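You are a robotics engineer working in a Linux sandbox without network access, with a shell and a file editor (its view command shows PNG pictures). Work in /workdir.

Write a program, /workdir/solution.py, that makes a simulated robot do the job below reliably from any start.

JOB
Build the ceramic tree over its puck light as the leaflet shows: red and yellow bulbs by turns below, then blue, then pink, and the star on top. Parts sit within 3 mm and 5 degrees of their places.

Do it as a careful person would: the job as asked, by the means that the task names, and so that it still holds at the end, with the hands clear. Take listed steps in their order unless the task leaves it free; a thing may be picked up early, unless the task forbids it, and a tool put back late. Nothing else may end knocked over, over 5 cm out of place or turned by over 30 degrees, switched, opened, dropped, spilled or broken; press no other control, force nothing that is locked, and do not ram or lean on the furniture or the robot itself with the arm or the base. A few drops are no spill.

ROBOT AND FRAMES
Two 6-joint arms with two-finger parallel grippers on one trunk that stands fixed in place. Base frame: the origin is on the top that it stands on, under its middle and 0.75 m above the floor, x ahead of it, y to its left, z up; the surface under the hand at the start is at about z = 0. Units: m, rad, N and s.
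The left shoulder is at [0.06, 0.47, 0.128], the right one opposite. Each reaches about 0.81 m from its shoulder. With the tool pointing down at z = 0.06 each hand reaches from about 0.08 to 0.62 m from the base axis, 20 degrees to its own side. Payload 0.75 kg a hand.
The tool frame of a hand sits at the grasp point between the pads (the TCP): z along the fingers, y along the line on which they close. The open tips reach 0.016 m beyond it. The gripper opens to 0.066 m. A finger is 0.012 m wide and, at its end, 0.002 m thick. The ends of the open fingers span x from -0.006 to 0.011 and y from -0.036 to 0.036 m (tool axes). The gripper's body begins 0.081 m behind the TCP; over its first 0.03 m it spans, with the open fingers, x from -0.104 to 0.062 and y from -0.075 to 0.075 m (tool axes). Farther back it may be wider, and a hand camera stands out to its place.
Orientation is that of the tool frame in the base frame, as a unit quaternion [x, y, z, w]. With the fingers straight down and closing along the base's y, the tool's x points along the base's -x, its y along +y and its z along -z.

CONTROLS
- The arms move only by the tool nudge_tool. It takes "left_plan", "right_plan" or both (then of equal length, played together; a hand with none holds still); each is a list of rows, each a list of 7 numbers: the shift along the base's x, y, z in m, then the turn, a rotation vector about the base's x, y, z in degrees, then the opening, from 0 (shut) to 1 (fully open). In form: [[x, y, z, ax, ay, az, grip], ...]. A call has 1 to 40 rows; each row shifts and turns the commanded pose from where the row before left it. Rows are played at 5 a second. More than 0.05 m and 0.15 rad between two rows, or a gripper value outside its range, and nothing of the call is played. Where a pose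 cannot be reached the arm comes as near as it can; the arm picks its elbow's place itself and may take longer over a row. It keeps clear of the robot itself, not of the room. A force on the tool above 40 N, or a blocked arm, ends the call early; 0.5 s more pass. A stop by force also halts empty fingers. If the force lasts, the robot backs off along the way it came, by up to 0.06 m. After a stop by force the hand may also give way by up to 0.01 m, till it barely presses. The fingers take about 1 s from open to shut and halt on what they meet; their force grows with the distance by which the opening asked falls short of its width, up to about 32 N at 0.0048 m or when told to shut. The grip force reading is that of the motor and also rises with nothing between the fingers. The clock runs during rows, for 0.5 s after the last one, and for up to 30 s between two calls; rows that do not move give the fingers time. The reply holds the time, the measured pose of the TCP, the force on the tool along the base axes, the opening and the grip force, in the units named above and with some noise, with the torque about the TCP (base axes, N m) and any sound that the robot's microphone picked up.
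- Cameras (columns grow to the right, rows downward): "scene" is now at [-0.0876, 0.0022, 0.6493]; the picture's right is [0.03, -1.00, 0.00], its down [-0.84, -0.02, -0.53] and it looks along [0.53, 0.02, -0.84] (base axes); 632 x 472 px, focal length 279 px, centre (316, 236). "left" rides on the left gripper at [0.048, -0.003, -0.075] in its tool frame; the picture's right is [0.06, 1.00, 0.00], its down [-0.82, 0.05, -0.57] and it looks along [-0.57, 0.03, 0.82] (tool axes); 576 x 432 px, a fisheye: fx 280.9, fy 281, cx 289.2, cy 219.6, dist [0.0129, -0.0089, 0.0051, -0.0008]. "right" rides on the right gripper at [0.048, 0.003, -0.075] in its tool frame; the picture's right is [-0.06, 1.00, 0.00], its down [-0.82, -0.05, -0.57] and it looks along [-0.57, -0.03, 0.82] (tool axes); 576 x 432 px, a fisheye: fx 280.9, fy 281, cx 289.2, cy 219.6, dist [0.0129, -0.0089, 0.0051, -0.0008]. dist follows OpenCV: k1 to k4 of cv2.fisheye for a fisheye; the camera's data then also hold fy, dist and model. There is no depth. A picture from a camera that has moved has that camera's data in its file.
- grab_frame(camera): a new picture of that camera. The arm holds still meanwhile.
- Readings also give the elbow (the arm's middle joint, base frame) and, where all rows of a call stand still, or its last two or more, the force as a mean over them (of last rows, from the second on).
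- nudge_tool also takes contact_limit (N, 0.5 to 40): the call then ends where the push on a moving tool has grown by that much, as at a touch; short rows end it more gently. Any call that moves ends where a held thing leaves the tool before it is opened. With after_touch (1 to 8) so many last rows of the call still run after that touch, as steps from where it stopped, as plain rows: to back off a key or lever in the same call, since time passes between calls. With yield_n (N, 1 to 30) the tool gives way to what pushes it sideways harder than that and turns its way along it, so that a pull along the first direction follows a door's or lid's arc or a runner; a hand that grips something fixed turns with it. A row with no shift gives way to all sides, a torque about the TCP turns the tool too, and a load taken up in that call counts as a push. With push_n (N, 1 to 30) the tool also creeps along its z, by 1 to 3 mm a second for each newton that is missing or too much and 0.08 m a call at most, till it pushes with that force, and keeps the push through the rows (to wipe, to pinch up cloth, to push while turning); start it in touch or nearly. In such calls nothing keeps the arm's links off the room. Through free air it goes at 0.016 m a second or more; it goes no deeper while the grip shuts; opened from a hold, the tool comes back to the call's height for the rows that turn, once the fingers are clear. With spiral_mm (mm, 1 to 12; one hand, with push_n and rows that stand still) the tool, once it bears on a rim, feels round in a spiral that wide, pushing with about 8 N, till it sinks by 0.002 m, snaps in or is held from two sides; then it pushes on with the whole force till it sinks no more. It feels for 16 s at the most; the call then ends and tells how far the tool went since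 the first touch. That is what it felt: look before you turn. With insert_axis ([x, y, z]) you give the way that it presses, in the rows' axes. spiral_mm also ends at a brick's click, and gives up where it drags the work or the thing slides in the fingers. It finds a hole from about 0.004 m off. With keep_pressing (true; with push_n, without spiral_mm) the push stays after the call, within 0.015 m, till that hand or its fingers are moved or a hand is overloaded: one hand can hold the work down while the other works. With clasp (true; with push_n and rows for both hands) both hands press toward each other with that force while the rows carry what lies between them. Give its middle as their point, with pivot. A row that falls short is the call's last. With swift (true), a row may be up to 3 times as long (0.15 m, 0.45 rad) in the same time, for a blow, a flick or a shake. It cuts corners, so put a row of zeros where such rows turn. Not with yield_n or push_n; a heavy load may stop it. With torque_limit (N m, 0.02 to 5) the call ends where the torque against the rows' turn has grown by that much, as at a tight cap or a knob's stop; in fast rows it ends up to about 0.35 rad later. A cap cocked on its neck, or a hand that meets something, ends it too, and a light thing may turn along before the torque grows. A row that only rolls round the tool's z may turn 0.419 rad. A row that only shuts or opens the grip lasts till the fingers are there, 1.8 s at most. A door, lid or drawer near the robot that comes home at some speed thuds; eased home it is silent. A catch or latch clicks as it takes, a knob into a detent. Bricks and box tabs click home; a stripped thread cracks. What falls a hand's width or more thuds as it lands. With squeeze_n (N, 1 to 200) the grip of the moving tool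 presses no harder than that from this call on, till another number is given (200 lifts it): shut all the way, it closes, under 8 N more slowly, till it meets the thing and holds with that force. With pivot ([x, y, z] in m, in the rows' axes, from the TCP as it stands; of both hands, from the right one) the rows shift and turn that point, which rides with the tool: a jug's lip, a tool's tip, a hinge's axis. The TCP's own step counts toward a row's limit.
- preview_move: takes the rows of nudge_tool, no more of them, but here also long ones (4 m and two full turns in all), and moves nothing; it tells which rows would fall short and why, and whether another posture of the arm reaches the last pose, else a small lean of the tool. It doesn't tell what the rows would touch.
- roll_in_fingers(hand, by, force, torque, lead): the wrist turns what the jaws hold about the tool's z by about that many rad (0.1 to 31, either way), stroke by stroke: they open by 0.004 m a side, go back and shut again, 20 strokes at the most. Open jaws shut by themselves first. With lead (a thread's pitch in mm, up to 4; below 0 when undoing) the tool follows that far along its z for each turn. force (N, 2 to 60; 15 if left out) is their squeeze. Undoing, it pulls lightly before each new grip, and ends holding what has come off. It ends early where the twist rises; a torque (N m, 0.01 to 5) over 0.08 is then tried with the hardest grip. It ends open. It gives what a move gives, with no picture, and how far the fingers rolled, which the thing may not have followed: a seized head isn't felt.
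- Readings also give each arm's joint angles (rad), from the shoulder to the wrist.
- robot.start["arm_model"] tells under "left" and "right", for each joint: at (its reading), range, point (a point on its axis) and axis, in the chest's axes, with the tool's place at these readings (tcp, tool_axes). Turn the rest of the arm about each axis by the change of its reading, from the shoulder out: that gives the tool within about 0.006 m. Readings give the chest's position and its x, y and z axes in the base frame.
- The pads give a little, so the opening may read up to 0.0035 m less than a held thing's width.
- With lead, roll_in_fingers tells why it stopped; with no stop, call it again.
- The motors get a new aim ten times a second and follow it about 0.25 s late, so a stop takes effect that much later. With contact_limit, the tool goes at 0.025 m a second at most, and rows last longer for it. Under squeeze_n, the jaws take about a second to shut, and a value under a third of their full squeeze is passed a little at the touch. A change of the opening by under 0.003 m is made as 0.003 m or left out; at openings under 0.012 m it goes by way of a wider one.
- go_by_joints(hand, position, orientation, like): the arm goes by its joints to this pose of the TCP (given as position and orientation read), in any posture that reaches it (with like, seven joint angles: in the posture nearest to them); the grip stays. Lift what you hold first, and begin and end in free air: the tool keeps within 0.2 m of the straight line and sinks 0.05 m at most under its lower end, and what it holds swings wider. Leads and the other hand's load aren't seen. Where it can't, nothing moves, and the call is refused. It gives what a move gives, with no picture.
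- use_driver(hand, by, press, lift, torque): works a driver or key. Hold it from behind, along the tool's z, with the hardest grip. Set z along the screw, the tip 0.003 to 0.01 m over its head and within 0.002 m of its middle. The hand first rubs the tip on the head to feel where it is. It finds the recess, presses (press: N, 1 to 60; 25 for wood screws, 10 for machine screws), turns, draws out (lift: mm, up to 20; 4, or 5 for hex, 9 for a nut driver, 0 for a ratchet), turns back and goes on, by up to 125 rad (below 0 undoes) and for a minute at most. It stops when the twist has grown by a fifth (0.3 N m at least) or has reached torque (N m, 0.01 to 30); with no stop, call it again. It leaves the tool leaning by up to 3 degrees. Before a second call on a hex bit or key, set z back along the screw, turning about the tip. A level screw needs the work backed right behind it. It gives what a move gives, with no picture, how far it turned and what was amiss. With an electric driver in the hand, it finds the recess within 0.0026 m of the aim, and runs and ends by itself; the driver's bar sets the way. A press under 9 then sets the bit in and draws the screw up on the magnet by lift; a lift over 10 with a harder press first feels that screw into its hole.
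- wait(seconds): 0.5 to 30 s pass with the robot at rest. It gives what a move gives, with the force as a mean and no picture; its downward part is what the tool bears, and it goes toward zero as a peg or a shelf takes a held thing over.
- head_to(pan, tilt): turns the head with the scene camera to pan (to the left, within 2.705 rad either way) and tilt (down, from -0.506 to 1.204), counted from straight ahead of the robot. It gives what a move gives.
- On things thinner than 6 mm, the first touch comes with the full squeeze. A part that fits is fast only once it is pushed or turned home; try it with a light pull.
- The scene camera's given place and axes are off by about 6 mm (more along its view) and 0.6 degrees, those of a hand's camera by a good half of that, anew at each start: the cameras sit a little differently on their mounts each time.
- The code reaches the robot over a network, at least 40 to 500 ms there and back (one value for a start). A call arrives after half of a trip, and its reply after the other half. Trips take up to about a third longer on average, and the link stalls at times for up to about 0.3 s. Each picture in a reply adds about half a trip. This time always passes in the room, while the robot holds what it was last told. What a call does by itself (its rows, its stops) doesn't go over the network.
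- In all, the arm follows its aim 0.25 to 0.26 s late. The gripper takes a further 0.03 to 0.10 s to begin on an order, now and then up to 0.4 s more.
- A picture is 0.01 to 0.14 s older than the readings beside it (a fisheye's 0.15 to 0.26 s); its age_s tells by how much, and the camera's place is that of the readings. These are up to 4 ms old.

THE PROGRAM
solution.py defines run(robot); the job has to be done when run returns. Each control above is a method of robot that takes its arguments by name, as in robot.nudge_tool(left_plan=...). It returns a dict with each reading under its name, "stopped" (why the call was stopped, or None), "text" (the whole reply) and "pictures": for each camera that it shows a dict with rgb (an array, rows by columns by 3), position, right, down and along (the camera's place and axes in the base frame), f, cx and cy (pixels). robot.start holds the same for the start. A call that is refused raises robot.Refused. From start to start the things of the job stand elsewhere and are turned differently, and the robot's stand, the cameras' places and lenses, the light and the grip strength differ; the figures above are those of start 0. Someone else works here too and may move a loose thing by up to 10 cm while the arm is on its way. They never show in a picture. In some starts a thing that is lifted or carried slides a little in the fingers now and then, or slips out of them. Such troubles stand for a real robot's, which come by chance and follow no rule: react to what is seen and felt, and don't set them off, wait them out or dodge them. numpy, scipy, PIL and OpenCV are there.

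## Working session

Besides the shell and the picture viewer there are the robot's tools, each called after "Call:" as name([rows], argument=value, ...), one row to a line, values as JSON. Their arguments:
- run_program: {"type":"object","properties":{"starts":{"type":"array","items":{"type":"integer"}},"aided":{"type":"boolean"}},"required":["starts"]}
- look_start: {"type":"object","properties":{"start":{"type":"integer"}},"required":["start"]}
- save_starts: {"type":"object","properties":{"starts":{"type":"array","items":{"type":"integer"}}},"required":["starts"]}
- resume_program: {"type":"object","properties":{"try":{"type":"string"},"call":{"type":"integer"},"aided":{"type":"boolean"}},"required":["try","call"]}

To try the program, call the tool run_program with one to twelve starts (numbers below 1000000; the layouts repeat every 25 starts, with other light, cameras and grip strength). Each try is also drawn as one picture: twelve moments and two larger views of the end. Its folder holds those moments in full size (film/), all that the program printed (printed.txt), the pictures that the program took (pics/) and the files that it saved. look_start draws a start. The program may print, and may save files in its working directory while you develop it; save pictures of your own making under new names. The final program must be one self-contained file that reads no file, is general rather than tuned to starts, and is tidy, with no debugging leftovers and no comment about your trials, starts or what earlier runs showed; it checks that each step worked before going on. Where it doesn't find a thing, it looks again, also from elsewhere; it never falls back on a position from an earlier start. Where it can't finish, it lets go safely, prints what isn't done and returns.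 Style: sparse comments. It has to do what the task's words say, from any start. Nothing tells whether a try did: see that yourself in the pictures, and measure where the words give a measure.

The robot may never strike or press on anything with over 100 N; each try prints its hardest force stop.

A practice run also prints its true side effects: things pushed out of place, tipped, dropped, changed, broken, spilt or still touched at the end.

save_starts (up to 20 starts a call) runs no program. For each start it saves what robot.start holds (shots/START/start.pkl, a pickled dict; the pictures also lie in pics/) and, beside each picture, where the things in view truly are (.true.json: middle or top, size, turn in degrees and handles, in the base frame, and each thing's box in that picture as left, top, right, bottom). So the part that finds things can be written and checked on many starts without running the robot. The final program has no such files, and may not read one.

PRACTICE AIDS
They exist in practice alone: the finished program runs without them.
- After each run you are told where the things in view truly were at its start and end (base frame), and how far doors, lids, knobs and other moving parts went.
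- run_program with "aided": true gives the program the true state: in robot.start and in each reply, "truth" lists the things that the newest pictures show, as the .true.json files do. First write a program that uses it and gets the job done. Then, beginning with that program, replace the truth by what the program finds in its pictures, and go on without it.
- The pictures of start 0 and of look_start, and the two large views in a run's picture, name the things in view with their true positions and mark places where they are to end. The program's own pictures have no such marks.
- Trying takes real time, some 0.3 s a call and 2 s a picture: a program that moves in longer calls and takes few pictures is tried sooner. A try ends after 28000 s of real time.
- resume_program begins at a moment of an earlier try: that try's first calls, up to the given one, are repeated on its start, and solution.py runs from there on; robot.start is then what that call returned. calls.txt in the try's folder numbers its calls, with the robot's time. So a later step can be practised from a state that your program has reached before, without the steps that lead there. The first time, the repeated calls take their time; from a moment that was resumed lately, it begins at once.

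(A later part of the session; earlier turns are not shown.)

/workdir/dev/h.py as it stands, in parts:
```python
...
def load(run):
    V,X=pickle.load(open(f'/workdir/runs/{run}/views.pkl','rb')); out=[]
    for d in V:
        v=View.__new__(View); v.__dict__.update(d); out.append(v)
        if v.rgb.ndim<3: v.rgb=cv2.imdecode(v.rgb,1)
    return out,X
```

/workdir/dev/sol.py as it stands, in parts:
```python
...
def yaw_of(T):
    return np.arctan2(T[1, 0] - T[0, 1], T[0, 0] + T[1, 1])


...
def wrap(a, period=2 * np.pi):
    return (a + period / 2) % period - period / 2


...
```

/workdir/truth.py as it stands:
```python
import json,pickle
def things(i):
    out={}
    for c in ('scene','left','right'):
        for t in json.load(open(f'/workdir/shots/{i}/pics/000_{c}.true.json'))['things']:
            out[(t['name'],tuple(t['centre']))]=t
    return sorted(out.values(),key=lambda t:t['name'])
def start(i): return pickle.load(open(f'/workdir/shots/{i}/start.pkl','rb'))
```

Call:
run_program(starts=[105,102,104,106,107,109,112,113,117,118,121,123])

```text
start 105: the program ran to its end; ended at 855 s after 579 calls; force stops 0; side effects: none; picture: runs/037_start105/film.png
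truly, at the start (base frame, m): puck light middle [0.204, -0.033, 0.018], turned -6.0 degrees; large tree tier middle [0.217, 0.191, 0.038], turned 156.0 degrees; red peg bulb middle [0.273, -0.327, 0.026], turned -90.0 degrees; yellow peg bulb middle [0.315, -0.369, 0.026], turned -90.0 degrees; red peg bulb middle [0.271, -0.151, 0.019], turned 105.0 degrees; yellow peg bulb middle [0.357, -0.285, 0.026], turned -90.0 degrees; red peg bulb middle [0.315, -0.243, 0.026], turned -90.0 degrees; yellow peg bulb middle [0.357, -0.201, 0.026], turned -90.0 degrees; medium tree tier middle [0.42, 0.179, 0.034], turned -75.0 degrees; blue peg bulb middle [0.108, -0.255, 0.019], turned -153.0 degrees; blue peg bulb middle [0.315, -0.327, 0.026], turned -90.0 degrees; blue peg bulb middle [0.464, -0.267, 0.019], turned 61.0 degrees; blue peg bulb middle [0.315, -0.201, 0.026], turned -90.0 degrees; blue peg bulb middle [0.197, -0.419, 0.019], turned -35.0 degrees; small tree tier middle [0.481, -0.37, 0.034], turned 111.0 degrees; pink peg bulb middle [0.357, -0.243, 0.026], turned -90.0 degrees
truly, at the end (base frame, m): large tree tier middle [0.36, -0.049, 0.074], turned 148.0 degrees; red peg bulb middle [0.318, -0.117, 0.059], turned -75.0 degrees; yellow peg bulb middle [0.281, -0.046, 0.059], turned -90.0 degrees; red peg bulb middle [0.44, -0.052, 0.059], turned 48.0 degrees; yellow peg bulb middle [0.398, -0.119, 0.059], turned -2.0 degrees; red peg bulb middle [0.323, 0.021, 0.059], turned 161.0 degrees; yellow peg bulb middle [0.403, 0.019, 0.059], turned -36.0 degrees; medium tree tier middle [0.365, -0.048, 0.126], turned -90.0 degrees; blue peg bulb middle [0.378, -0.101, 0.115], turned -118.0 degrees; blue peg bulb middle [0.314, -0.016, 0.115], turned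 -142.0 degrees; blue peg bulb middle [0.416, -0.047, 0.115], turned 26.0 degrees; blue peg bulb middle [0.378, 0.006, 0.115], turned -69.0 degrees; blue peg bulb middle [0.315, -0.081, 0.115], turned -16.0 degrees; small tree tier middle [0.357, -0.053, 0.174], turned 148.0 degrees; pink peg bulb middle [0.341, -0.078, 0.163], turned -74.0 degrees; pink peg bulb middle [0.397, -0.049, 0.163], turned 102.0 degrees
The tree is built.

start 102: the program ran to its end; ended at 865 s after 572 calls; force stops 0; side effects: none; picture: runs/037_start102/film.png
truly, at the start (base frame, m): puck light middle [0.212, 0.064, 0.018], turned 48.0 degrees; large tree tier middle [0.394, 0.352, 0.038], turned 15.0 degrees; red peg bulb middle [0.139, -0.33, 0.019], turned 173.0 degrees; yellow peg bulb middle [0.178, -0.324, 0.019], turned -30.0 degrees; red peg bulb middle [0.158, -0.155, 0.019], turned 48.0 degrees; yellow peg bulb middle [0.307, -0.285, 0.026], turned -90.0 degrees; red peg bulb middle [0.265, -0.243, 0.026], turned -90.0 degrees; yellow peg bulb middle [0.4, -0.171, 0.019], turned 147.0 degrees; medium tree tier middle [0.416, 0.129, 0.034], turned 2.0 degrees; blue peg bulb middle [0.211, -0.104, 0.019], turned 72.0 degrees; blue peg bulb middle [0.265, -0.327, 0.026], turned -90.0 degrees; blue peg bulb middle [0.307, -0.327, 0.026], turned -90.0 degrees; blue peg bulb middle [0.265, -0.201, 0.026], turned -90.0 degrees; blue peg bulb middle [0.171, -0.4, 0.019], turned -55.0 degrees; small tree tier middle [0.453, -0.057, 0.034], turned 127.0 degrees; pink peg bulb middle [0.357, -0.231, 0.019], turned -26.0 degrees
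truly, at the end (base frame, m): large tree tier middle [0.31, -0.051, 0.074], turned -29.0 degrees; red peg bulb middle [0.272, -0.12, 0.059], turned 174.0 degrees; yellow peg bulb middle [0.231, -0.053, 0.059], turned -68.0 degrees; red peg bulb middle [0.39, -0.049, 0.059], turned -21.0 degrees; yellow peg bulb middle [0.351, -0.118, 0.059], turned -2.0 degrees; red peg bulb middle [0.269, 0.017, 0.059], turned 163.0 degrees; yellow peg bulb middle [0.349, 0.019, 0.059], turned 163.0 degrees; medium tree tier middle [0.312, -0.045, 0.126], turned -15.0 degrees; blue peg bulb middle [0.325, 0.004, 0.115], turned 91.0 degrees; blue peg bulb middle [0.331, -0.103, 0.115], turned -33.0 degrees; blue peg bulb middle [0.264, -0.02, 0.115], turned 147.0 degrees; blue peg bulb middle [0.367, -0.047, 0.115], turned -141.0 degrees; blue peg bulb middle [0.267, -0.086, 0.115], turned -36.0 degrees; small tree tier middle [0.309, -0.056, 0.174], turned 153.0 degrees; pink peg bulb middle [0.348, -0.048, 0.163], turned -60.0 degrees; pink peg bulb middle [0.296, -0.082, 0.163], turned 32.0 degrees
The tree is built.

start 104: the program ran to its end; ended at 961 s after 620 calls; force stops 0; side effects: none; picture: runs/037_start104/film.png
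truly, at the start (base frame, m): puck light middle [0.084, -0.027, 0.018], turned 31.0 degrees; large tree tier middle [0.28, 0.343, 0.038], turned 113.0 degrees; red peg bulb middle [0.079, -0.262, 0.019], turned -88.0 degrees; yellow peg bulb middle [0.265, -0.369, 0.026], turned -90.0 degrees; red peg bulb middle [0.183, -0.077, 0.019], turned 153.0 degrees; yellow peg bulb middle [0.401, -0.284, 0.019], turned -124.0 degrees; red peg bulb middle [0.265, -0.243, 0.026], turned -90.0 degrees; yellow peg bulb middle [0.333, -0.141, 0.019], turned -59.0 degrees; medium tree tier middle [0.301, 0.132, 0.034], turned -64.0 degrees; blue peg bulb middle [0.079, -0.127, 0.019], turned 176.0 degrees; blue peg bulb middle [0.265, -0.327, 0.026], turned -90.0 degrees; blue peg bulb middle [0.47, -0.26, 0.019], turned 146.0 degrees; blue peg bulb middle [0.239, -0.163, 0.019], turned -106.0 degrees; blue peg bulb middle [0.17, -0.387, 0.006], turned -51.0 degrees; small tree tier middle [0.438, -0.11, 0.034], turned -77.0 degrees; pink peg bulb middle [0.307, -0.243, 0.026], turned -90.0 degrees
truly, at the end (base frame, m): large tree tier middle [0.309, -0.051, 0.074], turned 90.0 degrees; red peg bulb middle [0.27, -0.12, 0.059], turned -122.0 degrees; yellow peg bulb middle [0.35, -0.119, 0.059], turned 37.0 degrees; red peg bulb middle [0.389, -0.05, 0.059], turned 80.0 degrees; yellow peg bulb middle [0.348, 0.018, 0.059], turned -86.0 degrees; red peg bulb middle [0.269, 0.018, 0.059], turned 164.0 degrees; yellow peg bulb middle [0.23, -0.051, 0.059], turned -112.0 degrees; medium tree tier middle [0.315, -0.05, 0.126], turned -89.0 degrees; blue peg bulb middle [0.366, -0.05, 0.115], turned 73.0 degrees; blue peg bulb middle [0.264, -0.084, 0.115], turned -106.0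 degrees; blue peg bulb middle [0.263, -0.017, 0.115], turned 96.0 degrees; blue peg bulb middle [0.326, 0.003, 0.115], turned -123.0 degrees; blue peg bulb middle [0.327, -0.104, 0.115], turned -39.0 degrees; small tree tier middle [0.316, -0.05, 0.174], turned -90.0 degrees; pink peg bulb middle [0.345, -0.05, 0.163], turned 54.0 degrees; pink peg bulb middle [0.291, -0.082, 0.163], turned -87.0 degrees
fit_tier 181.6 Trouble: the left arm was stopped: stopped in row 4 (left hand): the held thing left the tool; the commanded pose is now the measured one.
redo fit_bulb 547.9
The tree is built.

start 106: the program ran to its end; ended at 818 s after 501 calls; force stops 0; side effects: none; picture: runs/037_start106/film.png
truly, at the start (base frame, m): puck light middle [0.147, -0.118, 0.018], turned -170.0 degrees; large tree tier middle [0.245, 0.144, 0.038], turned 0.0 degrees; red peg bulb middle [0.223, -0.327, 0.026], turned -90.0 degrees; yellow peg bulb middle [0.289, -0.45, 0.019], turned -158.0 degrees; red peg bulb middle [0.286, -0.144, 0.019], turned -130.0 degrees; yellow peg bulb middle [0.426, -0.292, 0.019], turned -140.0 degrees; red peg bulb middle [0.265, -0.243, 0.026], turned -90.0 degrees; yellow peg bulb middle [0.357, -0.167, 0.019], turned 173.0 degrees; medium tree tier middle [0.418, 0.113, 0.034], turned -73.0 degrees; blue peg bulb middle [0.142, -0.261, 0.019], turned -27.0 degrees; blue peg bulb middle [0.265, -0.327, 0.026], turned -90.0 degrees; blue peg bulb middle [0.307, -0.327, 0.026], turned -90.0 degrees; blue peg bulb middle [0.265, -0.201, 0.026], turned -90.0 degrees; blue peg bulb middle [0.223, -0.369, 0.026], turned -90.0 degrees; small tree tier middle [0.448, -0.166, 0.034], turned -47.0 degrees; pink peg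 bulb middle [0.357, -0.263, 0.006], turned 88.0 degrees
truly, at the end (base frame, m): large tree tier middle [0.31, -0.051, 0.074], turned -28.0 degrees; red peg bulb middle [0.273, -0.121, 0.059], turned -71.0 degrees; yellow peg bulb middle [0.231, -0.054, 0.059], turned -159.0 degrees; red peg bulb middle [0.39, -0.048, 0.059], turned 158.0 degrees; yellow peg bulb middle [0.352, -0.118, 0.059], turned -35.0 degrees; red peg bulb middle [0.268, 0.016, 0.059], turned 163.0 degrees; yellow peg bulb middle [0.347, 0.019, 0.059], turned 173.0 degrees; medium tree tier middle [0.316, -0.05, 0.126], turned -87.0 degrees; blue peg bulb middle [0.367, -0.048, 0.115], turned 79.0 degrees; blue peg bulb middle [0.331, -0.103, 0.115], turned -33.0 degrees; blue peg bulb middle [0.264, -0.02, 0.115], turned 146.0 degrees; blue peg bulb middle [0.325, 0.003, 0.115], turned -66.0 degrees; blue peg bulb middle [0.267, -0.087, 0.115], turned -90.0 degrees; small tree tier middle [0.306, -0.044, 0.174], turned 34.0 degrees; pink peg bulb middle [0.294, -0.083, 0.163], turned -179.0 degrees; pink peg bulb middle [0.289, -0.019, 0.163], turned -4.0 degrees
The tree is built.

start 107: the program ran to its end; ended at 1025 s after 652 calls; force stops 0; side effects: none; picture: runs/037_start107/film.png
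truly, at the start (base frame, m): puck light middle [0.164, -0.099, 0.018], turned 7.0 degrees; large tree tier middle [0.181, 0.17, 0.038], turned -125.0 degrees; red peg bulb middle [0.155, -0.317, 0.019], turned 174.0 degrees; yellow peg bulb middle [0.265, -0.369, 0.026], turned -90.0 degrees; red peg bulb middle [0.093, -0.097, 0.019], turned 142.0 degrees; yellow peg bulb middle [0.426, -0.272, 0.019], turned 77.0 degrees; red peg bulb middle [0.265, -0.243, 0.026], turned -90.0 degrees; yellow peg bulb middle [0.336, -0.175, 0.006], turned 89.0 degrees; medium tree tier middle [0.405, 0.202, 0.034], turned 74.0 degrees; blue peg bulb middle [0.139, -0.209, 0.019], turned -94.0 degrees; blue peg bulb middle [0.265, -0.327, 0.026], turned -90.0 degrees; blue peg bulb middle [0.419, -0.334, 0.019], turned 137.0 degrees; blue peg bulb middle [0.265, -0.201, 0.026], turned -90.0 degrees; blue peg bulb middle [0.123, -0.362, 0.006], turned -4.0 degrees; small tree tier middle [0.455, -0.075, 0.034], turned -78.0 degrees; pink peg bulb middle [0.307, -0.243, 0.026], turned -90.0 degrees
truly, at the end (base frame, m): large tree tier middle [0.31, -0.049, 0.074], turned -150.0 degrees; red peg bulb middle [0.39, -0.049, 0.059], turned 119.0 degrees; yellow peg bulb middle [0.35, -0.118, 0.059], turned 35.0 degrees; red peg bulb middle [0.271, -0.118, 0.059], turned 104.0 degrees; yellow peg bulb middle [0.35, 0.019, 0.059], turned 96.0 degrees; red peg bulb middle [0.27, 0.019, 0.059], turned -17.0 degrees; yellow peg bulb middle [0.231, -0.05, 0.059], turned -14.0 degrees; medium tree tier middle [0.307, -0.046, 0.126], turned 52.0 degrees; blue peg bulb middle [0.367, -0.05, 0.115], turned 13.0 degrees; blue peg bulb middle [0.327, -0.103, 0.115], turned -36.0 degrees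; blue peg bulb middle [0.265, -0.08, 0.115], turned 154.0 degrees; blue peg bulb middle [0.33, 0.005, 0.115], turned -72.0 degrees; blue peg bulb middle [0.266, -0.014, 0.115], turned -54.0 degrees; small tree tier middle [0.318, -0.05, 0.174], turned -91.0 degrees; pink peg bulb middle [0.294, -0.017, 0.163], turned 178.0 degrees; pink peg bulb middle [0.292, -0.081, 0.163], turned -147.0 degrees
clear_site 110.9 Trouble: the puck light has been moved.
fit_bulb 300.7 Trouble: the right arm has no clear way.
redo fit_bulb 587.2
The tree is built.

start 109: the program ran to its end; ended at 941 s after 554 calls; force stops 0; side effects: none; picture: runs/037_start109/film.png
truly, at the start (base frame, m): puck light middle [0.186, -0.008, 0.018], turned 96.0 degrees; large tree tier middle [0.248, 0.252, 0.038], turned 82.0 degrees; red peg bulb middle [0.223, -0.327, 0.026], turned -90.0 degrees; yellow peg bulb middle [0.289, -0.438, 0.019], turned 73.0 degrees; red peg bulb middle [0.139, -0.134, 0.019], turned -75.0 degrees; yellow peg bulb middle [0.379, -0.211, 0.019], turned 136.0 degrees; red peg bulb middle [0.265, -0.243, 0.026], turned -90.0 degrees; yellow peg bulb middle [0.344, -0.166, 0.019], turned 24.0 degrees; medium tree tier middle [0.44, 0.086, 0.034], turned -75.0 degrees; blue peg bulb middle [0.223, -0.243, 0.026], turned -90.0 degrees; blue peg bulb middle [0.265, -0.327, 0.026], turned -90.0 degrees; blue peg bulb middle [0.394, -0.392, 0.019], turned 137.0 degrees; blue peg bulb middle [0.265, -0.201, 0.026], turned -90.0 degrees; blue peg bulb middle [0.12, -0.347, 0.006], turned 163.0 degrees; small tree tier middle [-0.003, -0.293, 0.034], turned 138.0 degrees; pink peg bulb middle [0.422, -0.237, 0.019], turned -54.0 degrees
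truly, at the end (base frame, m): large tree tier middle [0.311, -0.05, 0.074], turned 92.0 degrees; red peg bulb middle [0.274, -0.12, 0.059], turned -75.0 degrees; yellow peg bulb middle [0.232, -0.054, 0.059], turned 76.0 degrees; red peg bulb middle [0.39, -0.048, 0.059], turned 35.0 degrees; yellow peg bulb middle [0.353, -0.117, 0.059], turned -150.0 degrees; red peg bulb middle [0.269, 0.016, 0.059], turned 165.0 degrees; yellow peg bulb middle [0.348, 0.02, 0.059], turned 25.0 degrees; medium tree tier middle [0.317, -0.05, 0.126], turned -88.0 degrees; blue peg bulb middle [0.368, -0.049, 0.115], turned -141.0 degrees; blue peg bulb middle [0.331, -0.103, 0.115], turned -34.0 degrees; blue peg bulb middle [0.267, -0.084, 0.115], turned 155.0 degrees; blue peg bulb middle [0.328, 0.004, 0.115], turned -73.0 degrees; blue peg bulb middle [0.265, -0.018, 0.115], turned 71.0 degrees; small tree tier middle [0.308, -0.045, 0.174], turned 33.0 degrees; pink peg bulb middle [0.348, -0.049, 0.163], turned 93.0 degrees; pink peg bulb middle [0.295, -0.084, 0.163], turned -88.0 degrees
redo fit_bulb 508.6
miss blue bulb 692.4
The tree is built.

start 112: the program ran to its end; ended at 1148 s after 578 calls; force stops 0; side effects: none; picture: runs/037_start112/film.png
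truly, at the start (base frame, m): puck light middle [0.219, 0.108, 0.018], turned -25.0 degrees; large tree tier middle [0.188, 0.29, 0.038], turned -80.0 degrees; red peg bulb middle [0.061, -0.189, 0.019], turned -97.0 degrees; yellow peg bulb middle [0.344, -0.45, 0.019], turned -46.0 degrees; red peg bulb middle [0.164, -0.105, 0.019], turned -150.0 degrees; yellow peg bulb middle [0.307, -0.285, 0.026], turned -90.0 degrees; red peg bulb middle [0.265, -0.243, 0.026], turned -90.0 degrees; yellow peg bulb middle [0.214, -0.081, 0.019], turned -88.0 degrees; medium tree tier middle [0.423, 0.11, 0.034], turned -75.0 degrees; blue peg bulb middle [0.16, -0.272, 0.019], turned -136.0 degrees; blue peg bulb middle [0.265, -0.327, 0.026], turned -90.0 degrees; blue peg bulb middle [0.387, -0.256, 0.019], turned 100.0 degrees; blue peg bulb middle [0.265, -0.201, 0.026], turned -90.0 degrees; blue peg bulb middle [0.223, -0.414, 0.019], turned -107.0 degrees; small tree tier middle [0.17, -0.007, 0.034], turned 75.0 degrees; pink peg bulb middle [0.307, -0.243, 0.026], turned -90.0 degrees
truly, at the end (base frame, m): large tree tier middle [0.311, -0.051, 0.074], turned -91.0 degrees; red peg bulb middle [0.27, -0.119, 0.059], turned -137.0 degrees; yellow peg bulb middle [0.232, -0.049, 0.059], turned -46.0 degrees; red peg bulb middle [0.39, -0.052, 0.059], turned 136.0 degrees; yellow peg bulb middle [0.349, -0.12, 0.059], turned -20.0 degrees; red peg bulb middle [0.272, 0.019, 0.059], turned 161.0 degrees; yellow peg bulb middle [0.352, 0.017, 0.059], turned -85.0 degrees; medium tree tier middle [0.316, -0.05, 0.126], turned -91.0 degrees; blue peg bulb middle [0.266, -0.016, 0.115], turned 96.0 degrees; blue peg bulb middle [0.328, -0.103, 0.115], turned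 -20.0 degrees; blue peg bulb middle [0.367, -0.05, 0.115], turned 66.0 degrees; blue peg bulb middle [0.329, 0.004, 0.115], turned -71.0 degrees; blue peg bulb middle [0.265, -0.082, 0.115], turned -143.0 degrees; small tree tier middle [0.307, -0.043, 0.174], turned 30.0 degrees; pink peg bulb middle [0.347, -0.05, 0.163], turned 36.0 degrees; pink peg bulb middle [0.293, -0.081, 0.163], turned 69.0 degrees
miss yellow bulb 332.1
redo fit_bulb 925.3
The tree is built.

start 113: the program ran to its end; ended at 855 s after 529 calls; force stops 0; side effects: none; picture: runs/037_start113/film.png
truly, at the start (base frame, m): puck light middle [0.208, -0.124, 0.018], turned 139.0 degrees; large tree tier middle [0.16, 0.166, 0.038], turned 165.0 degrees; red peg bulb middle [0.273, -0.327, 0.026], turned -90.0 degrees; yellow peg bulb middle [0.315, -0.369, 0.026], turned -90.0 degrees; red peg bulb middle [0.403, -0.156, 0.019], turned -93.0 degrees; yellow peg bulb middle [0.357, -0.285, 0.026], turned -90.0 degrees; red peg bulb middle [0.315, -0.243, 0.026], turned -90.0 degrees; yellow peg bulb middle [0.285, -0.157, 0.019], turned 118.0 degrees; medium tree tier middle [0.445, 0.098, 0.034], turned -99.0 degrees; blue peg bulb middle [0.138, -0.117, 0.019], turned -43.0 degrees; blue peg bulb middle [0.315, -0.327, 0.026], turned -90.0 degrees; blue peg bulb middle [0.475, -0.344, 0.019], turned -12.0 degrees; blue peg bulb middle [0.315, -0.201, 0.026], turned -90.0 degrees; blue peg bulb middle [0.22, -0.417, 0.019], turned 121.0 degrees; small tree tier middle [0.488, -0.143, 0.034], turned -75.0 degrees; pink peg bulb middle [0.426, -0.253, 0.006], turned 92.0 degrees
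truly, at the end (base frame, m): large tree tier middle [0.361, -0.05, 0.074], turned 149.0 degrees; red peg bulb middle [0.32, -0.118, 0.059], turned -74.0 degrees; yellow peg bulb middle [0.282, -0.048, 0.059], turned -90.0 degrees; red peg bulb middle [0.44, -0.051, 0.059], turned -165.0 degrees; yellow peg bulb middle [0.399, -0.119, 0.059], turned -2.0 degrees; red peg bulb middle [0.322, 0.02, 0.059], turned 163.0 degrees; yellow peg bulb middle [0.402, 0.019, 0.059], turned 82.0 degrees; medium tree tier middle [0.367, -0.049, 0.126], turned -92.0 degrees; blue peg bulb middle [0.418, -0.05, 0.115], turned -113.0 degrees; blue peg bulb middle [0.317, -0.014, 0.115], turned -179.0 degrees; blue peg bulb middle [0.377, -0.103, 0.115], turned 78.0 degrees; blue peg bulb middle [0.38, 0.004, 0.115], turned -71.0 degrees; blue peg bulb middle [0.315, -0.081, 0.115], turned 139.0 degrees; small tree tier middle [0.369, -0.049, 0.174], turned -92.0 degrees; pink peg bulb middle [0.343, -0.08, 0.163], turned 47.0 degrees; pink peg bulb middle [0.345, -0.017, 0.163], turned 86.0 degrees
The tree is built.

start 117: the program ran to its end; ended at 851 s after 554 calls; force stops 0; side effects: none; picture: runs/037_start117/film.png
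truly, at the start (base frame, m): puck light middle [0.193, -0.055, 0.018], turned 115.0 degrees; large tree tier middle [0.383, 0.202, 0.038], turned -102.0 degrees; red peg bulb middle [0.192, -0.261, 0.019], turned 150.0 degrees; yellow peg bulb middle [0.315, -0.369, 0.026], turned -90.0 degrees; red peg bulb middle [0.217, -0.316, 0.019], turned 25.0 degrees; yellow peg bulb middle [0.357, -0.285, 0.026], turned -90.0 degrees; red peg bulb middle [0.315, -0.243, 0.026], turned -90.0 degrees; yellow peg bulb middle [0.357, -0.201, 0.026], turned -90.0 degrees; medium tree tier middle [0.477, -0.26, 0.034], turned -178.0 degrees; blue peg bulb middle [0.273, -0.243, 0.026], turned -90.0 degrees; blue peg bulb middle [0.315, -0.327, 0.026], turned -90.0 degrees; blue peg bulb middle [0.357, -0.327, 0.026], turned -90.0 degrees; blue peg bulb middle [0.449, -0.139, 0.019], turned 55.0 degrees; blue peg bulb middle [0.15, -0.35, 0.019], turned -120.0 degrees; small tree tier middle [0.466, -0.495, 0.034], turned 176.0 degrees; pink peg bulb middle [0.357, -0.243, 0.026], turned -90.0 degrees
truly, at the end (base frame, m): puck light middle [0.36, -0.05, 0.054], turned 97.0 degrees; large tree tier middle [0.36, -0.05, 0.074], turned -149.0 degrees; red peg bulb middle [0.319, 0.018, 0.059], turned 45.0 degrees; yellow peg bulb middle [0.281, -0.051, 0.059], turned -90.0 degrees; red peg bulb middle [0.321, -0.119, 0.059], turned 41.0 degrees; yellow peg bulb middle [0.4, -0.119, 0.059], turned -2.0 degrees; red peg bulb middle [0.44, -0.049, 0.059], turned -135.0 degrees; yellow peg bulb middle [0.398, 0.019, 0.059], turned -88.0 degrees; medium tree tier middle [0.362, -0.054, 0.126], turned -162.0 degrees; blue peg bulb middle [0.417, -0.049, 0.115], turned -142.0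 degrees; blue peg bulb middle [0.378, -0.103, 0.115], turned 19.0 degrees; blue peg bulb middle [0.315, -0.017, 0.115], turned 145.0 degrees; blue peg bulb middle [0.377, 0.005, 0.115], turned 23.0 degrees; blue peg bulb middle [0.315, -0.082, 0.115], turned -134.0 degrees; small tree tier middle [0.368, -0.048, 0.174], turned -88.0 degrees; pink peg bulb middle [0.342, -0.017, 0.163], turned 1.0 degrees
The tree is built.

start 118: the program ran to its end; ended at 996 s after 571 calls; force stops 0; side effects: none; picture: runs/037_start118/film.png
truly, at the start (base frame, m): puck light middle [0.218, 0.006, 0.018], turned -97.0 degrees; large tree tier middle [0.156, 0.157, 0.038], turned 168.0 degrees; red peg bulb middle [0.274, -0.329, 0.026], turned -88.0 degrees; yellow peg bulb middle [0.373, -0.429, 0.019], turned 91.0 degrees; red peg bulb middle [0.269, -0.203, 0.026], turned -88.0 degrees; yellow peg bulb middle [0.503, -0.224, 0.019], turned 36.0 degrees; red peg bulb middle [0.313, -0.243, 0.026], turned -88.0 degrees; yellow peg bulb middle [0.515, -0.167, 0.019], turned -127.0 degrees; medium tree tier middle [0.393, 0.107, 0.034], turned 179.0 degrees; blue peg bulb middle [0.271, -0.245, 0.026], turned -88.0 degrees; blue peg bulb middle [0.316, -0.327, 0.026], turned -88.0 degrees; blue peg bulb middle [0.465, -0.314, 0.019], turned -12.0 degrees; blue peg bulb middle [0.311, -0.201, 0.026], turned -88.0 degrees; blue peg bulb middle [0.276, -0.371, 0.026], turned -88.0 degrees; small tree tier middle [0.127, -0.269, 0.034], turned 37.0 degrees; pink peg bulb middle [0.446, -0.235, 0.019], turned -102.0 degrees
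truly, at the end (base frame, m): large tree tier middle [0.359, -0.05, 0.074], turned -148.0 degrees; red peg bulb middle [0.321, -0.12, 0.059], turned -85.0 degrees; yellow peg bulb middle [0.28, -0.052, 0.059], turned 134.0 degrees; red peg bulb middle [0.438, -0.048, 0.059], turned -139.0 degrees; yellow peg bulb middle [0.401, -0.117, 0.059], turned 109.0 degrees; red peg bulb middle [0.318, 0.018, 0.059], turned 166.0 degrees; yellow peg bulb middle [0.397, 0.02, 0.059], turned -110.0 degrees; medium tree tier middle [0.361, -0.054, 0.126], turned -161.0 degrees; blue peg bulb middle [0.416, -0.047, 0.115], turned -142.0 degrees; blue peg bulb middle [0.312, -0.017, 0.115], turned -172.0 degrees; blue peg bulb middle [0.378, -0.102, 0.115], turned 79.0 degrees; blue peg bulb middle [0.375, 0.006, 0.115], turned -65.0 degrees; blue peg bulb middle [0.314, -0.083, 0.115], turned -68.0 degrees; small tree tier middle [0.356, -0.042, 0.174], turned 30.0 degrees; pink peg bulb middle [0.396, -0.048, 0.163], turned -138.0 degrees; pink peg bulb middle [0.342, -0.08, 0.163], turned -69.0 degrees
turned medium tier 2.5 606.5
turned medium tier -3.9 739.6
redo fit_bulbs 743.3
miss pink bulb 919.4
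The tree is built.

start 121: the program ran to its end; ended at 913 s after 591 calls; force stops 0; side effects: none; picture: runs/037_start121/film.png
truly, at the start (base frame, m): puck light middle [0.124, -0.014, 0.018], turned 13.0 degrees; large tree tier middle [0.403, 0.295, 0.038], turned 163.0 degrees; red peg bulb middle [0.223, -0.327, 0.026], turned -90.0 degrees; yellow peg bulb middle [0.333, -0.419, 0.019], turned 46.0 degrees; red peg bulb middle [0.223, -0.201, 0.026], turned -90.0 degrees; yellow peg bulb middle [0.343, -0.281, 0.006], turned -89.0 degrees; red peg bulb middle [0.265, -0.243, 0.026], turned -90.0 degrees; yellow peg bulb middle [0.295, -0.15, 0.006], turned -179.0 degrees; medium tree tier middle [0.401, 0.103, 0.034], turned -88.0 degrees; blue peg bulb middle [0.103, -0.162, 0.019], turned 153.0 degrees; blue peg bulb middle [0.265, -0.327, 0.026], turned -90.0 degrees; blue peg bulb middle [0.394, -0.263, 0.019], turned 132.0 degrees; blue peg bulb middle [0.264, -0.148, 0.006], turned -178.0 degrees; blue peg bulb middle [0.101, -0.35, 0.019], turned -31.0 degrees; small tree tier middle [0.455, -0.149, 0.034], turned -109.0 degrees; pink peg bulb middle [0.361, -0.184, 0.019], turned -15.0 degrees
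truly, at the end (base frame, m): large tree tier middle [0.31, -0.049, 0.074], turned 151.0 degrees; red peg bulb middle [0.272, -0.118, 0.059], turned -74.0 degrees; yellow peg bulb middle [0.35, 0.02, 0.059], turned 155.0 degrees; red peg bulb middle [0.389, -0.048, 0.059], turned 37.0 degrees; yellow peg bulb middle [0.351, -0.118, 0.059], turned 70.0 degrees; red peg bulb middle [0.269, 0.019, 0.059], turned 163.0 degrees; yellow peg bulb middle [0.231, -0.05, 0.059], turned 118.0 degrees; medium tree tier middle [0.316, -0.049, 0.126], turned -90.0 degrees; blue peg bulb middle [0.366, -0.049, 0.115], turned 74.0 degrees; blue peg bulb middle [0.327, -0.102, 0.115], turned -35.0 degrees; blue peg bulb middle [0.328, 0.005, 0.115], turned 169.0 degrees; blue peg bulb middle [0.265, -0.016, 0.115], turned 101.0 degrees; blue peg bulb middle [0.265, -0.082, 0.115], turned -67.0 degrees; small tree tier middle [0.318, -0.049, 0.174], turned -90.0 degrees; pink peg bulb middle [0.347, -0.049, 0.163], turned 94.0 degrees; pink peg bulb middle [0.292, -0.018, 0.163], turned -66.0 degrees
clear_site 85.4 Trouble: the puck light has been moved.
The tree is built.

start 123: the program ran to its end; ended at 1219 s after 794 calls; force stops 0; side effects: none; picture: runs/037_start123/film.png
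truly, at the start (base frame, m): puck light middle [0.115, 0.077, 0.018], turned 46.0 degrees; large tree tier middle [0.315, 0.297, 0.038], turned -3.0 degrees; red peg bulb middle [0.173, -0.288, 0.019], turned -2.0 degrees; yellow peg bulb middle [0.265, -0.369, 0.026], turned -90.0 degrees; red peg bulb middle [0.213, -0.067, 0.019], turned 113.0 degrees; yellow peg bulb middle [0.353, -0.252, 0.006], turned 88.0 degrees; red peg bulb middle [0.265, -0.243, 0.026], turned -90.0 degrees; yellow peg bulb middle [0.376, -0.255, 0.019], turned -140.0 degrees; medium tree tier middle [0.425, 0.11, 0.034], turned -73.0 degrees; blue peg bulb middle [0.223, -0.243, 0.026], turned -90.0 degrees; blue peg bulb middle [0.265, -0.327, 0.026], turned -90.0 degrees; blue peg bulb middle [0.374, -0.307, 0.019], turned -166.0 degrees; blue peg bulb middle [0.265, -0.201, 0.026], turned -90.0 degrees; blue peg bulb middle [0.2, -0.422, 0.006], turned 4.0 degrees; small tree tier middle [0.448, -0.171, 0.034], turned 110.0 degrees; pink peg bulb middle [0.307, -0.243, 0.026], turned -90.0 degrees
truly, at the end (base frame, m): large tree tier middle [0.31, -0.05, 0.074], turned -31.0 degrees; red peg bulb middle [0.269, -0.118, 0.059], turned -2.0 degrees; yellow peg bulb middle [0.349, -0.119, 0.059], turned 35.0 degrees; red peg bulb middle [0.39, -0.052, 0.059], turned 75.0 degrees; yellow peg bulb middle [0.231, -0.049, 0.059], turned 62.0 degrees; red peg bulb middle [0.272, 0.019, 0.059], turned 162.0 degrees; yellow peg bulb middle [0.351, 0.018, 0.059], turned -122.0 degrees; medium tree tier middle [0.315, -0.05, 0.126], turned -91.0 degrees; blue peg bulb middle [0.366, -0.051, 0.115], turned -144.0 degrees; blue peg bulb middle [0.264, -0.083, 0.115], turned -107.0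 degrees; blue peg bulb middle [0.327, -0.104, 0.115], turned -94.0 degrees; blue peg bulb middle [0.328, 0.003, 0.115], turned -71.0 degrees; blue peg bulb middle [0.264, -0.017, 0.115], turned 67.0 degrees; small tree tier middle [0.305, -0.057, 0.174], turned 149.0 degrees; pink peg bulb middle [0.345, -0.051, 0.163], turned 53.0 degrees; pink peg bulb middle [0.29, -0.082, 0.163], turned -89.0 degrees
fit_tier 206.6 Trouble: the medium tier has been moved.
fit_bulb 397.2 Trouble: the yellow bulb is not where it was.
redo fit_bulb 797.4
The tree is built.
```

```bash
cd /workdir/dev; cat t55.py; ls ../runs/037_start106; head -c 1500 ../runs/037_start106/calls.txt | head -5
```

```text
from h import *
import sys
for run in sys.argv[1:]:
    V,X=load(run); last={}
    for v in V:
        for t in v.truth or []:
            if 'bulb' not in t['name']: last[t['name']]=t
    print(run,{k[:6]:(t['yaw'],t['tilt']) for k,t in last.items()}, {n[:5]:round(np.degrees(yaw_of(T)),1) for n,w,s,T in X['things'] if 'tier' in n or 'star' in n})
calls.txt
film
film.png
log.txt
pics
printed.txt
solution.py
views.pkl
1 4.9 s nudge_tool
2 6.9 s nudge_tool
3 7.0 s grab_frame
4 11.4 s nudge_tool
5 11.5 s grab_frame
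```

```bash
cd /workdir/dev; cat > t71.py <<'EOF'
import pickle,sys,numpy as np
from h import yaw_of,wrap
tr={105:(148,-90,148),102:(-29,-15,153),104:(90,-89,-90),106:(-28,-87,34),107:(-150,52,-91),109:(92,-88,33),112:(-91,-91,30),113:(149,-92,-92),117:(-149,-162,-88),118:(-148,-161,30),121:(151,-90,-90),123:(-31,-91,149)}
for s,t in tr.items():
    V,X=pickle.load(open(f'../runs/037_start{s}/views.pkl','rb'))
    T={n:T for n,w,su,T in X['things']}
    est=[wrap(np.degrees(yaw_of(T[n+' tier'])),p) for n,p in (('large',60),('medium',72),('small',120))]
    true=[wrap(a+90,p) for a,p in zip(t,(60,72,120))]
    print(s,'est',np.round(est,1),'true',true,'diff',np.round(np.array(true)-est,1),'base',np.round(T['base'][:2,3]*1000,1),'rack',round(np.degrees(yaw_of(T['rack'])),1),'J0',np.degrees(X['calib'][[0,12]]).round(1))
EOF
python3 t71.py; grep -n "TURNED\|STEP fit_tier\|note_holes ('[lms]" ../runs/037_start106/log.txt | tail -42 | cut -c1-130
```

```text
105 est [-0.8  0.9 -1.4] true [-2.0, 0.0, -2.0] diff [-1.2 -0.9 -0.6] base [360.5 -45.7] rack 0.9 J0 [0.7 1.1]
102 est [1.5 3.1 2.8] true [1.0, 3.0, 3.0] diff [-0.5 -0.1  0.2] base [309.8 -50.6] rack -0.1 J0 [ 1.1 -0.3]
104 est [1.3 1.4 0.8] true [0.0, 1.0, 0.0] diff [-1.3 -0.4 -0.8] base [305.6 -50.8] rack 0.5 J0 [-0.7  1.4]
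106 est [1.9 2.6 3.8] true [2.0, 3.0, 4.0] diff [0.1 0.4 0.2] base [320.8 -50.5] rack -0.2 J0 [-1.3 -1.2]
107 est [ 0.4 -1.5 -2.2] true [0.0, -2.0, -1.0] diff [-0.4 -0.5  1.2] base [310.1 -49.6] rack -0.3 J0 [-0.4 -0.2]
109 est [1.8 1.  2.2] true [2.0, 2.0, 3.0] diff [0.2 1.  0.8] base [310.8 -52.9] rack -0.5 J0 [ 1.  -0.3]
112 est [-1.  -0.7 -0.6] true [-1.0, -1.0, 0.0] diff [-0.  -0.3  0.6] base [312.1 -51.7] rack 0.1 J0 [-0.6  0.5]
113 est [ 0.1 -0.7 -0.6] true [-1.0, -2.0, -2.0] diff [-1.1 -1.3 -1.4] base [361.2 -47.1] rack 0.8 J0 [-1.8 -0.3]
117 est [1.2 0.5 2.3] true [1.0, 0.0, 2.0] diff [-0.2 -0.5 -0.3] base [357.8 -49.2] rack 0.4 J0 [-0.1  0.9]
118 est [1.6 1.5 1.1] true [2.0, 1.0, 0.0] diff [ 0.4 -0.5 -1.1] base [363.9 -48.3] rack 2.2 J0 [-0.2 -0.4]
121 est [ 0.8 -0.7 -0.4] true [1.0, 0.0, 0.0] diff [0.2 0.7 0.4] base [312.  -53.7] rack -0.3 J0 [-1.2  0.4]
123 est [-1.2 -0.4 -0.6] true [-1.0, -1.0, -1.0] diff [ 0.2 -0.6 -0.4] base [312.7 -51.3] rack -0.3 J0 [ 0.6 -0.1]
7:  note_holes ('large tier', True, array([248.1, 140.4,   0. ,   0. ,  -0. ,  29.1]), array([-0.1, -0. , -0.1,  2.7, -1.9, -0. ])
11:  note_holes ('large tier', True, array([247.5, 138.1,   0. ,   0. ,   0. ,  28.6]), array([-0.1,  0. , -0.1,  3. , -2.1, -0.6]
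15:  note_holes ('large tier', True, array([247. , 138.3,   0. ,   0. ,   0. ,  28.6]), array([-0.1,  0. , -0.2,  3.1, -2. , -0.6]
19:  note_holes ('large tier', True, array([247.1, 139.9,   0. ,   0. ,   0. ,  28.3]), array([-0.1, -0.1,  0. ,  2.9, -1.9, -0.9]
34:  note_holes ('small tier', True, array([ 446.5, -164.3,    0. ,   -0. ,    0. ,   44.3]), array([-0.1, -0. , -0.1,  2.4, -1.9,
38:  note_holes ('small tier', True, array([ 447.5, -164.1,    0. ,   -0. ,   -0. ,   44.1]), array([-0.1,  0. , -0.2,  2.3, -2.1,
42:  note_holes ('small tier', True, array([ 446.8, -163.8,   -0. ,    0. ,   -0. ,   44.2]), array([-0.1, -0.1,  0.1,  2.5, -2.2,
46:  note_holes ('small tier', True, array([ 446.6, -164.3,   -0. ,   -0. ,   -0. ,   43.9]), array([-0.1, -0.2,  0.2,  2.4, -2.3,
111:STEP fit_tier ['large tier'] 114.9
115:  note_holes ('large tier', True, array([254.3, 143.7,  -0.1,   0. ,  -0. ,  29.6]), array([-1.3,  0. , -0.1,  2.9, -1.9, -0.8
120:  note_holes ('large tier', True, array([254.6, 143.7,  -0.1,   0. ,  -0. ,  29.6]), array([-1.3, -0. , -0. ,  2.9, -2. , -0.8
142:  note_holes ('large tier', True, array([320.7, -50.3,  35.8,   0.3,  -0.1,   0.4]), array([-1.3, -0. , -0. ,  2.9, -2. , -0.8
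147:  note_holes ('large tier', True, array([320.5, -50.7,  35.7,   0.1,   0.1,   0.5]), array([-1.1, -0.2,  0.3,  2.4, -2.4,  0.1
151:  note_holes ('large tier', True, array([320.8, -50.6,  35.8,   0.1,   0. ,   0.5]), array([-1.2, -0.2,  0.2,  2.4, -2.4,  0.1
155:  note_holes ('large tier', True, array([320.6, -50.6,  35.8,   0.1,   0.2,   0.5]), array([-1.2, -0.2,  0.3,  2.4, -2.4,  0.2
304:  TURNED large tier 1.5
378:STEP fit_tier ['medium tier'] 372.8
382:  note_holes ('medium tier', True, array([422.3, 111.8,  -0.1,   0. ,   0. ,  17.3]), array([-1.3, -0.1,  0. ,  2.9, -2. , -0.
387:  note_holes ('medium tier', True, array([422.5, 111.8,  -0.1,   0. ,   0. ,  17.2]), array([-1.2, -0.1,  0.1,  2.9, -2.1, -0.
411:  note_holes ('medium tier', True, array([321.6, -50.5,  91.3,  -0.9,   0.4,   0.6]), array([-1.2, -0.1,  0.1,  2.9, -2.1, -0.
416:  note_holes ('medium tier', True, array([321.5, -50.4,  91.6,   0. ,   0.2,   0.7]), array([-1.1, -0.2,  0.3,  2.4, -2.4,  0.
420:  note_holes ('medium tier', True, array([321.5, -50.3,  91.9,   0.1,   0.2,   0.7]), array([-1.2, -0.2,  0.2,  2.4, -2.4,  0.
424:  note_holes ('medium tier', True, array([321.5, -50.3,  91.8,   0.2,   0.2,   0.7]), array([-1.2, -0.2,  0.2,  2.4, -2.4,  0.
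556:  TURNED medium tier 1.9
637:STEP fit_tier ['small tier'] 603.4
640:  note_holes ('small tier', True, array([ 452.7, -171.7,   -0.1,   -0. ,   -0.1,   43. ]), array([-1.2, -0.2,  0.2,  2.4, -2.4
645:  note_holes ('small tier', True, array([ 452.6, -171.8,   -0. ,    0. ,   -0.1,   43. ]), array([-1.1, -0.1,  0.2,  2.4, -2.3
666:  note_holes ('small tier', True, array([321.2, -50.6, 140.8,   0.1,   0.3,   1.7]), array([-1.1, -0.1,  0.2,  2.4, -2.3,  0.1
670:  note_holes ('small tier', True, array([321.2, -50.6, 140.5,   0.1,   0.2,   1.7]), array([-1.2, -0.1,  0.1,  2.4, -2.3,  0.1
674:  note_holes ('small tier', True, array([321.2, -50.4, 140.4,   0.1,   0.2,   1.7]), array([-1.2, -0.1,  0.1,  2.4, -2.3,  0.1
678:  note_holes ('small tier', True, array([321.4, -50.4, 140.4,   0.1,   0.1,   1.6]), array([-1.2, -0.1,  0.1,  2.4, -2.3,  0.1
763:  TURNED small tier 2.1
```

```bash
cd /workdir; grep -n -B14 -A12 "TROUBLE the right arm has no clear" runs/037_start107/log.txt | cut -c1-170; grep -n -B32 -A3 "REDO" runs/037_start112/log.txt | cut -c1-170
```

```text
235-  plan ('yellow bulb', np.float64(0.5), 'right', 42)
236-  plan ('yellow bulb', np.float64(0.49), 'right', 42)
237-  plan ('yellow bulb', np.float64(0.49), 'right', 42)
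238-   move travel r [ 347.2 -479.3   53.9] err [ 3.  -1.4  0.8 -0.2  0.1 -0. ] w 27.7 F [ 0.7 -0.6 -1. ] 288.7  
239- view 39 approach/pick right 288.7 dt 0.0 crept [0. 0. 0.]
240-   fit yellow bulb 0.87 [ 0.5  0.4 -0.  -0.  -0.  -0.1]
241-  sight ('yellow bulb', np.True_, array([ 367.4, -464.9,    6.1,  110.8,   29. , -110.8]), 'moved', array([0., 0., 0., 0., 0., 0.]))
242-   move settle r [ 341.7 -478.2   42.9] err [-2.6 -0.3 -1.1  0.   0.2  0. ] w 27.7 F [-0.5 -0.7 -0.2] 290.9  
243-   move settle r [ 343.7 -477.3   42.8] err [-0.6  0.6 -1.2 -0.1 -0.  -0.1] w 27.7 F [ 0.  -0.3  0.2] 292.3  
244-   move close_on r [ 343.1 -478.7   21.1] err [-1.2 -0.7 -0.9 -0.3 -0.1 -0. ] w 27.7 F [-0.9  0.1  0.4] 294.1  
245-   move settle r [ 344.6 -478.2   18.6] err [ 0.3 -0.3  0.6 -0.1 -0.  -0. ] w 27.5 F [-1.7  0.   1.1] 295.5  
246-   move close_on r [ 344.8 -477.7   19. ] err [0. 0. 0. 0. 0. 0.] w 11.9 F [-1.1  0.9  0.3] 297.5  
247-   move pick r [ 345.6 -478.7   29.9] err [ 1.3 -0.7 -0.1  0.4 -0.1 -0.1] w 11.9 F [ 0.4 -0.2 -0.9] 299.1  
248-   move pick r [ 345.3 -479.3   53.9] err [ 1.1 -1.4  0.8 -0.  -0.5  0.2] w 11.9 F [ 2.  -0.6 -0.4] 300.7  
249:TROUBLE the right arm has no clear way
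250-   move recover r [ 345.3 -479.1   53.8] err [0. 0. 0. 0. 0. 0.] w 11.9 F [ 0.7 -0.9  0.3] 304.6  
251-   move travel r [ 362.5 -475.7   62.5] err [-0.4 -0.7 -1.4 -0.1  0.3  0.5] w 11.9 F [-1.7  0.4 -0.6] 312.1  
252-   move set_down r [ 362.  -475.2   26.6] err [-0.9 -0.2  0.7 -0.   0.4  0. ] w 11.9 F [ 0.  -0.5  3.9] 314.7  
253-   move let_go r [ 362.5 -475.4   25.9] err [0. 0. 0. 0. 0. 0.] w 23.8 F [ 1.5  0.6 -0.3] 316.0  
254-   move let_go r [ 361.  -475.3   59.4] err [-1.5  0.1 -1.6 -0.   0.1 -0. ] w 23.8 F [ 0.9 -0.9 -0.7] 318.2  
255-STEP fit_bulb ['large tier'] 318.2
256-   move travel r [ 364.2 -475.9  106.5] err [ 2.2 -0.6  0.5 -0.1 -0.3 -0.2] w 65.6 F [ 1.  -0.1  0.8] 320.5  
257- view 40 look_at/inspect right 320.5 dt 0.0 crept [0. 0. 0.]
258-  sight ('yellow bulb', np.True_, array([ 350.2, -475.2,   -0. ,    0. ,    0. ,    0. ]), 'moved', array([ 0.2, -0.2, -0. ,  0. ,  0. ,  0. ]))
259-  plan ('yellow bulb', np.float64(0.58), 'right', 10)
260-  plan ('yellow bulb', np.float64(0.67), 'right', 10)
261-  plan ('yellow bulb', np.float64(0.63), 'right', 10)
694-  sight ('small tier', True, array([313.1, -50.8, 140.7,   0.2,  -0.1,  -0.6]), 'moved', array([ 0. , -0.1,  0. ,  0. , -0.1,  0. ]))
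695-   move travel r [316.5 -55.1 275.2] err [ 0.2 -0.   1.3  0.2  0.1 -0.1] w 65.5 F [2.3 3.1 2.3] 872.9  
696- view 85 look_at/fit_tier right 875.9 dt 3.0 crept [ 0.1  0.6 -1.2]
697-  note_holes ('small tier', True, array([313.2, -50.7, 140.8,   0.2,  -0.1,  -0.5]), array([ 0.4, -0.3,  0.3, -1.4, -0.9, -3. ]))
698-  sight ('small tier', True, array([313.2, -50.7, 140.8,   0.2,  -0.1,  -0.5]), 'moved', array([ 0. ,  0.1,  0.1, -0. ,  0. ,  0. ]))
699-   move travel r [308.1 -50.  272.9] err [ 0.2 -0.2 -1.1 -0.1 -0.  -0. ] w 65.5 F [-1.4 -1.4 -2.1] 882.1  
700- view 86 look_at/fit_tier right 883.6 dt 1.5 crept [-0.2 -0.6  0.5]
701-  note_holes ('small tier', True, array([313.1, -50.8, 140.8,   0.1,  -0.1,  -0.6]), array([ 0.5, -0.3,  0.3, -1.4, -0.9, -3. ]))
702-  sight ('small tier', True, array([313.1, -50.8, 140.8,   0.1,  -0.1,  -0.6]), 'moved', array([-0.1, -0.1, -0.1, -0.1, -0. , -0. ]))
703-STEP fit_bulbs [] 883.6
704-STEP fit_bulb ['small tier'] 883.6
705-  plan ('pink bulb', inf, None, None)
706-  plan ('pink bulb', inf, None, None)
707-  plan ('pink bulb', inf, None, None)
708-  plan ('pink bulb', inf, None, None)
709-  plan ('pink bulb', np.float64(0.15), 'right', 90)
710-  plan ('pink bulb', np.float64(0.15), 'right', 90)
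711-   move travel r [ 174.5 -299.1   52.1] err [-0.2 -1.1  0.1 -0.3 -0.1  0. ] w 27.8 F [0.8 0.2 0.3] 895.7  
712- view 87 approach/pick right 895.7 dt 0.0 crept [0. 0. 0.]
713-   fit pink bulb 0.82 [-0.4  0.4 -0.   0.  -0.  -0.3]
714-   fit pink bulb 0.82 [-0.4  0.4  0.   0.  -0.  -0.3]
715-  sight ('pink bulb', np.True_, array([ 192.3, -297.9,    6.1, -126.7,    1.3,  126.7]), 'moved', array([-0.4,  0.4,  0. ,  0. , -0. , -0.3]))
716-   move settle r [ 173.8 -297.8   41.8] err [-0.5 -0.2 -1.2 -0.3  0.1 -0. ] w 27.8 F [0.6 0.3 0. ] 899.5  
717-   move close_on r [ 174.9 -297.9   20. ] err [ 0.6 -0.4 -1.  -0.1  0.1  0. ] w 27.8 F [ 0.   0.5 -0.6] 901.9  
718-   move settle r [ 174.4 -297.2   17.3] err [ 0.1  0.3  0.3  0.  -0.1  0.1] w 27.8 F [-0.5 -0.3 -0.6] 903.9  
719-   move close_on r [ 174.6 -297.2   17.3] err [0. 0. 0. 0. 0. 0.] w 11.5 F [ 0.1 -0.4 -0.2] 906.4  
720-   move pick r [ 174.9 -297.6   29.5] err [ 0.6 -0.1  0.4  0.3 -0.4  0.1] w 11.5 F [ 0.5  0.2 -0.3] 908.8  
721-   move pick r [ 174.5 -297.6   53.3] err [ 0.1 -0.   1.3  0.3 -0.4 -0.1] w 11.5 F [ 0.5 -0.8 -0.5] 911.1  
722-   move travel r [ 426.2 -172.1   56. ] err [-0.  -0.3  0.7  0.  -0.2 -0.1] w 11.5 F [0.1 1.  0.3] 918.1  
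723-   move set_down r [ 427.  -172.    18.4] err [ 0.8 -0.1  1.1 -0.1 -0.1 -0.2] w 11.5 F [-1.1 -0.1  4.5] 921.0  
724-   move let_go r [ 427.2 -171.3   18.3] err [0. 0. 0. 0. 0. 0.] w 23.7 F [0.  0.1 0.2] 922.5  
725-   move let_go r [ 426.3 -172.    51.4] err [-0.9 -0.7 -1.9 -0.2  0.3  0.1] w 23.7 F [-1.2 -0.4 -1.3] 925.3  
726:REDO
727-   move recover r [ 426.1 -172.1   85.2] err [-0.2 -0.1 -1.2  0.1 -0.1  0. ] w 23.7 F [ 0.  -0.1 -0.6] 927.5  
728-STEP fit_bulb ['small tier'] 927.5
729-   move travel r [ 435.1 -167.3   91.5] err [ 0.8  0.2  0.3  0.1 -0.1 -0.2] w 66.0 F [-0.7 -0.3 -0.2] 929.9  
```

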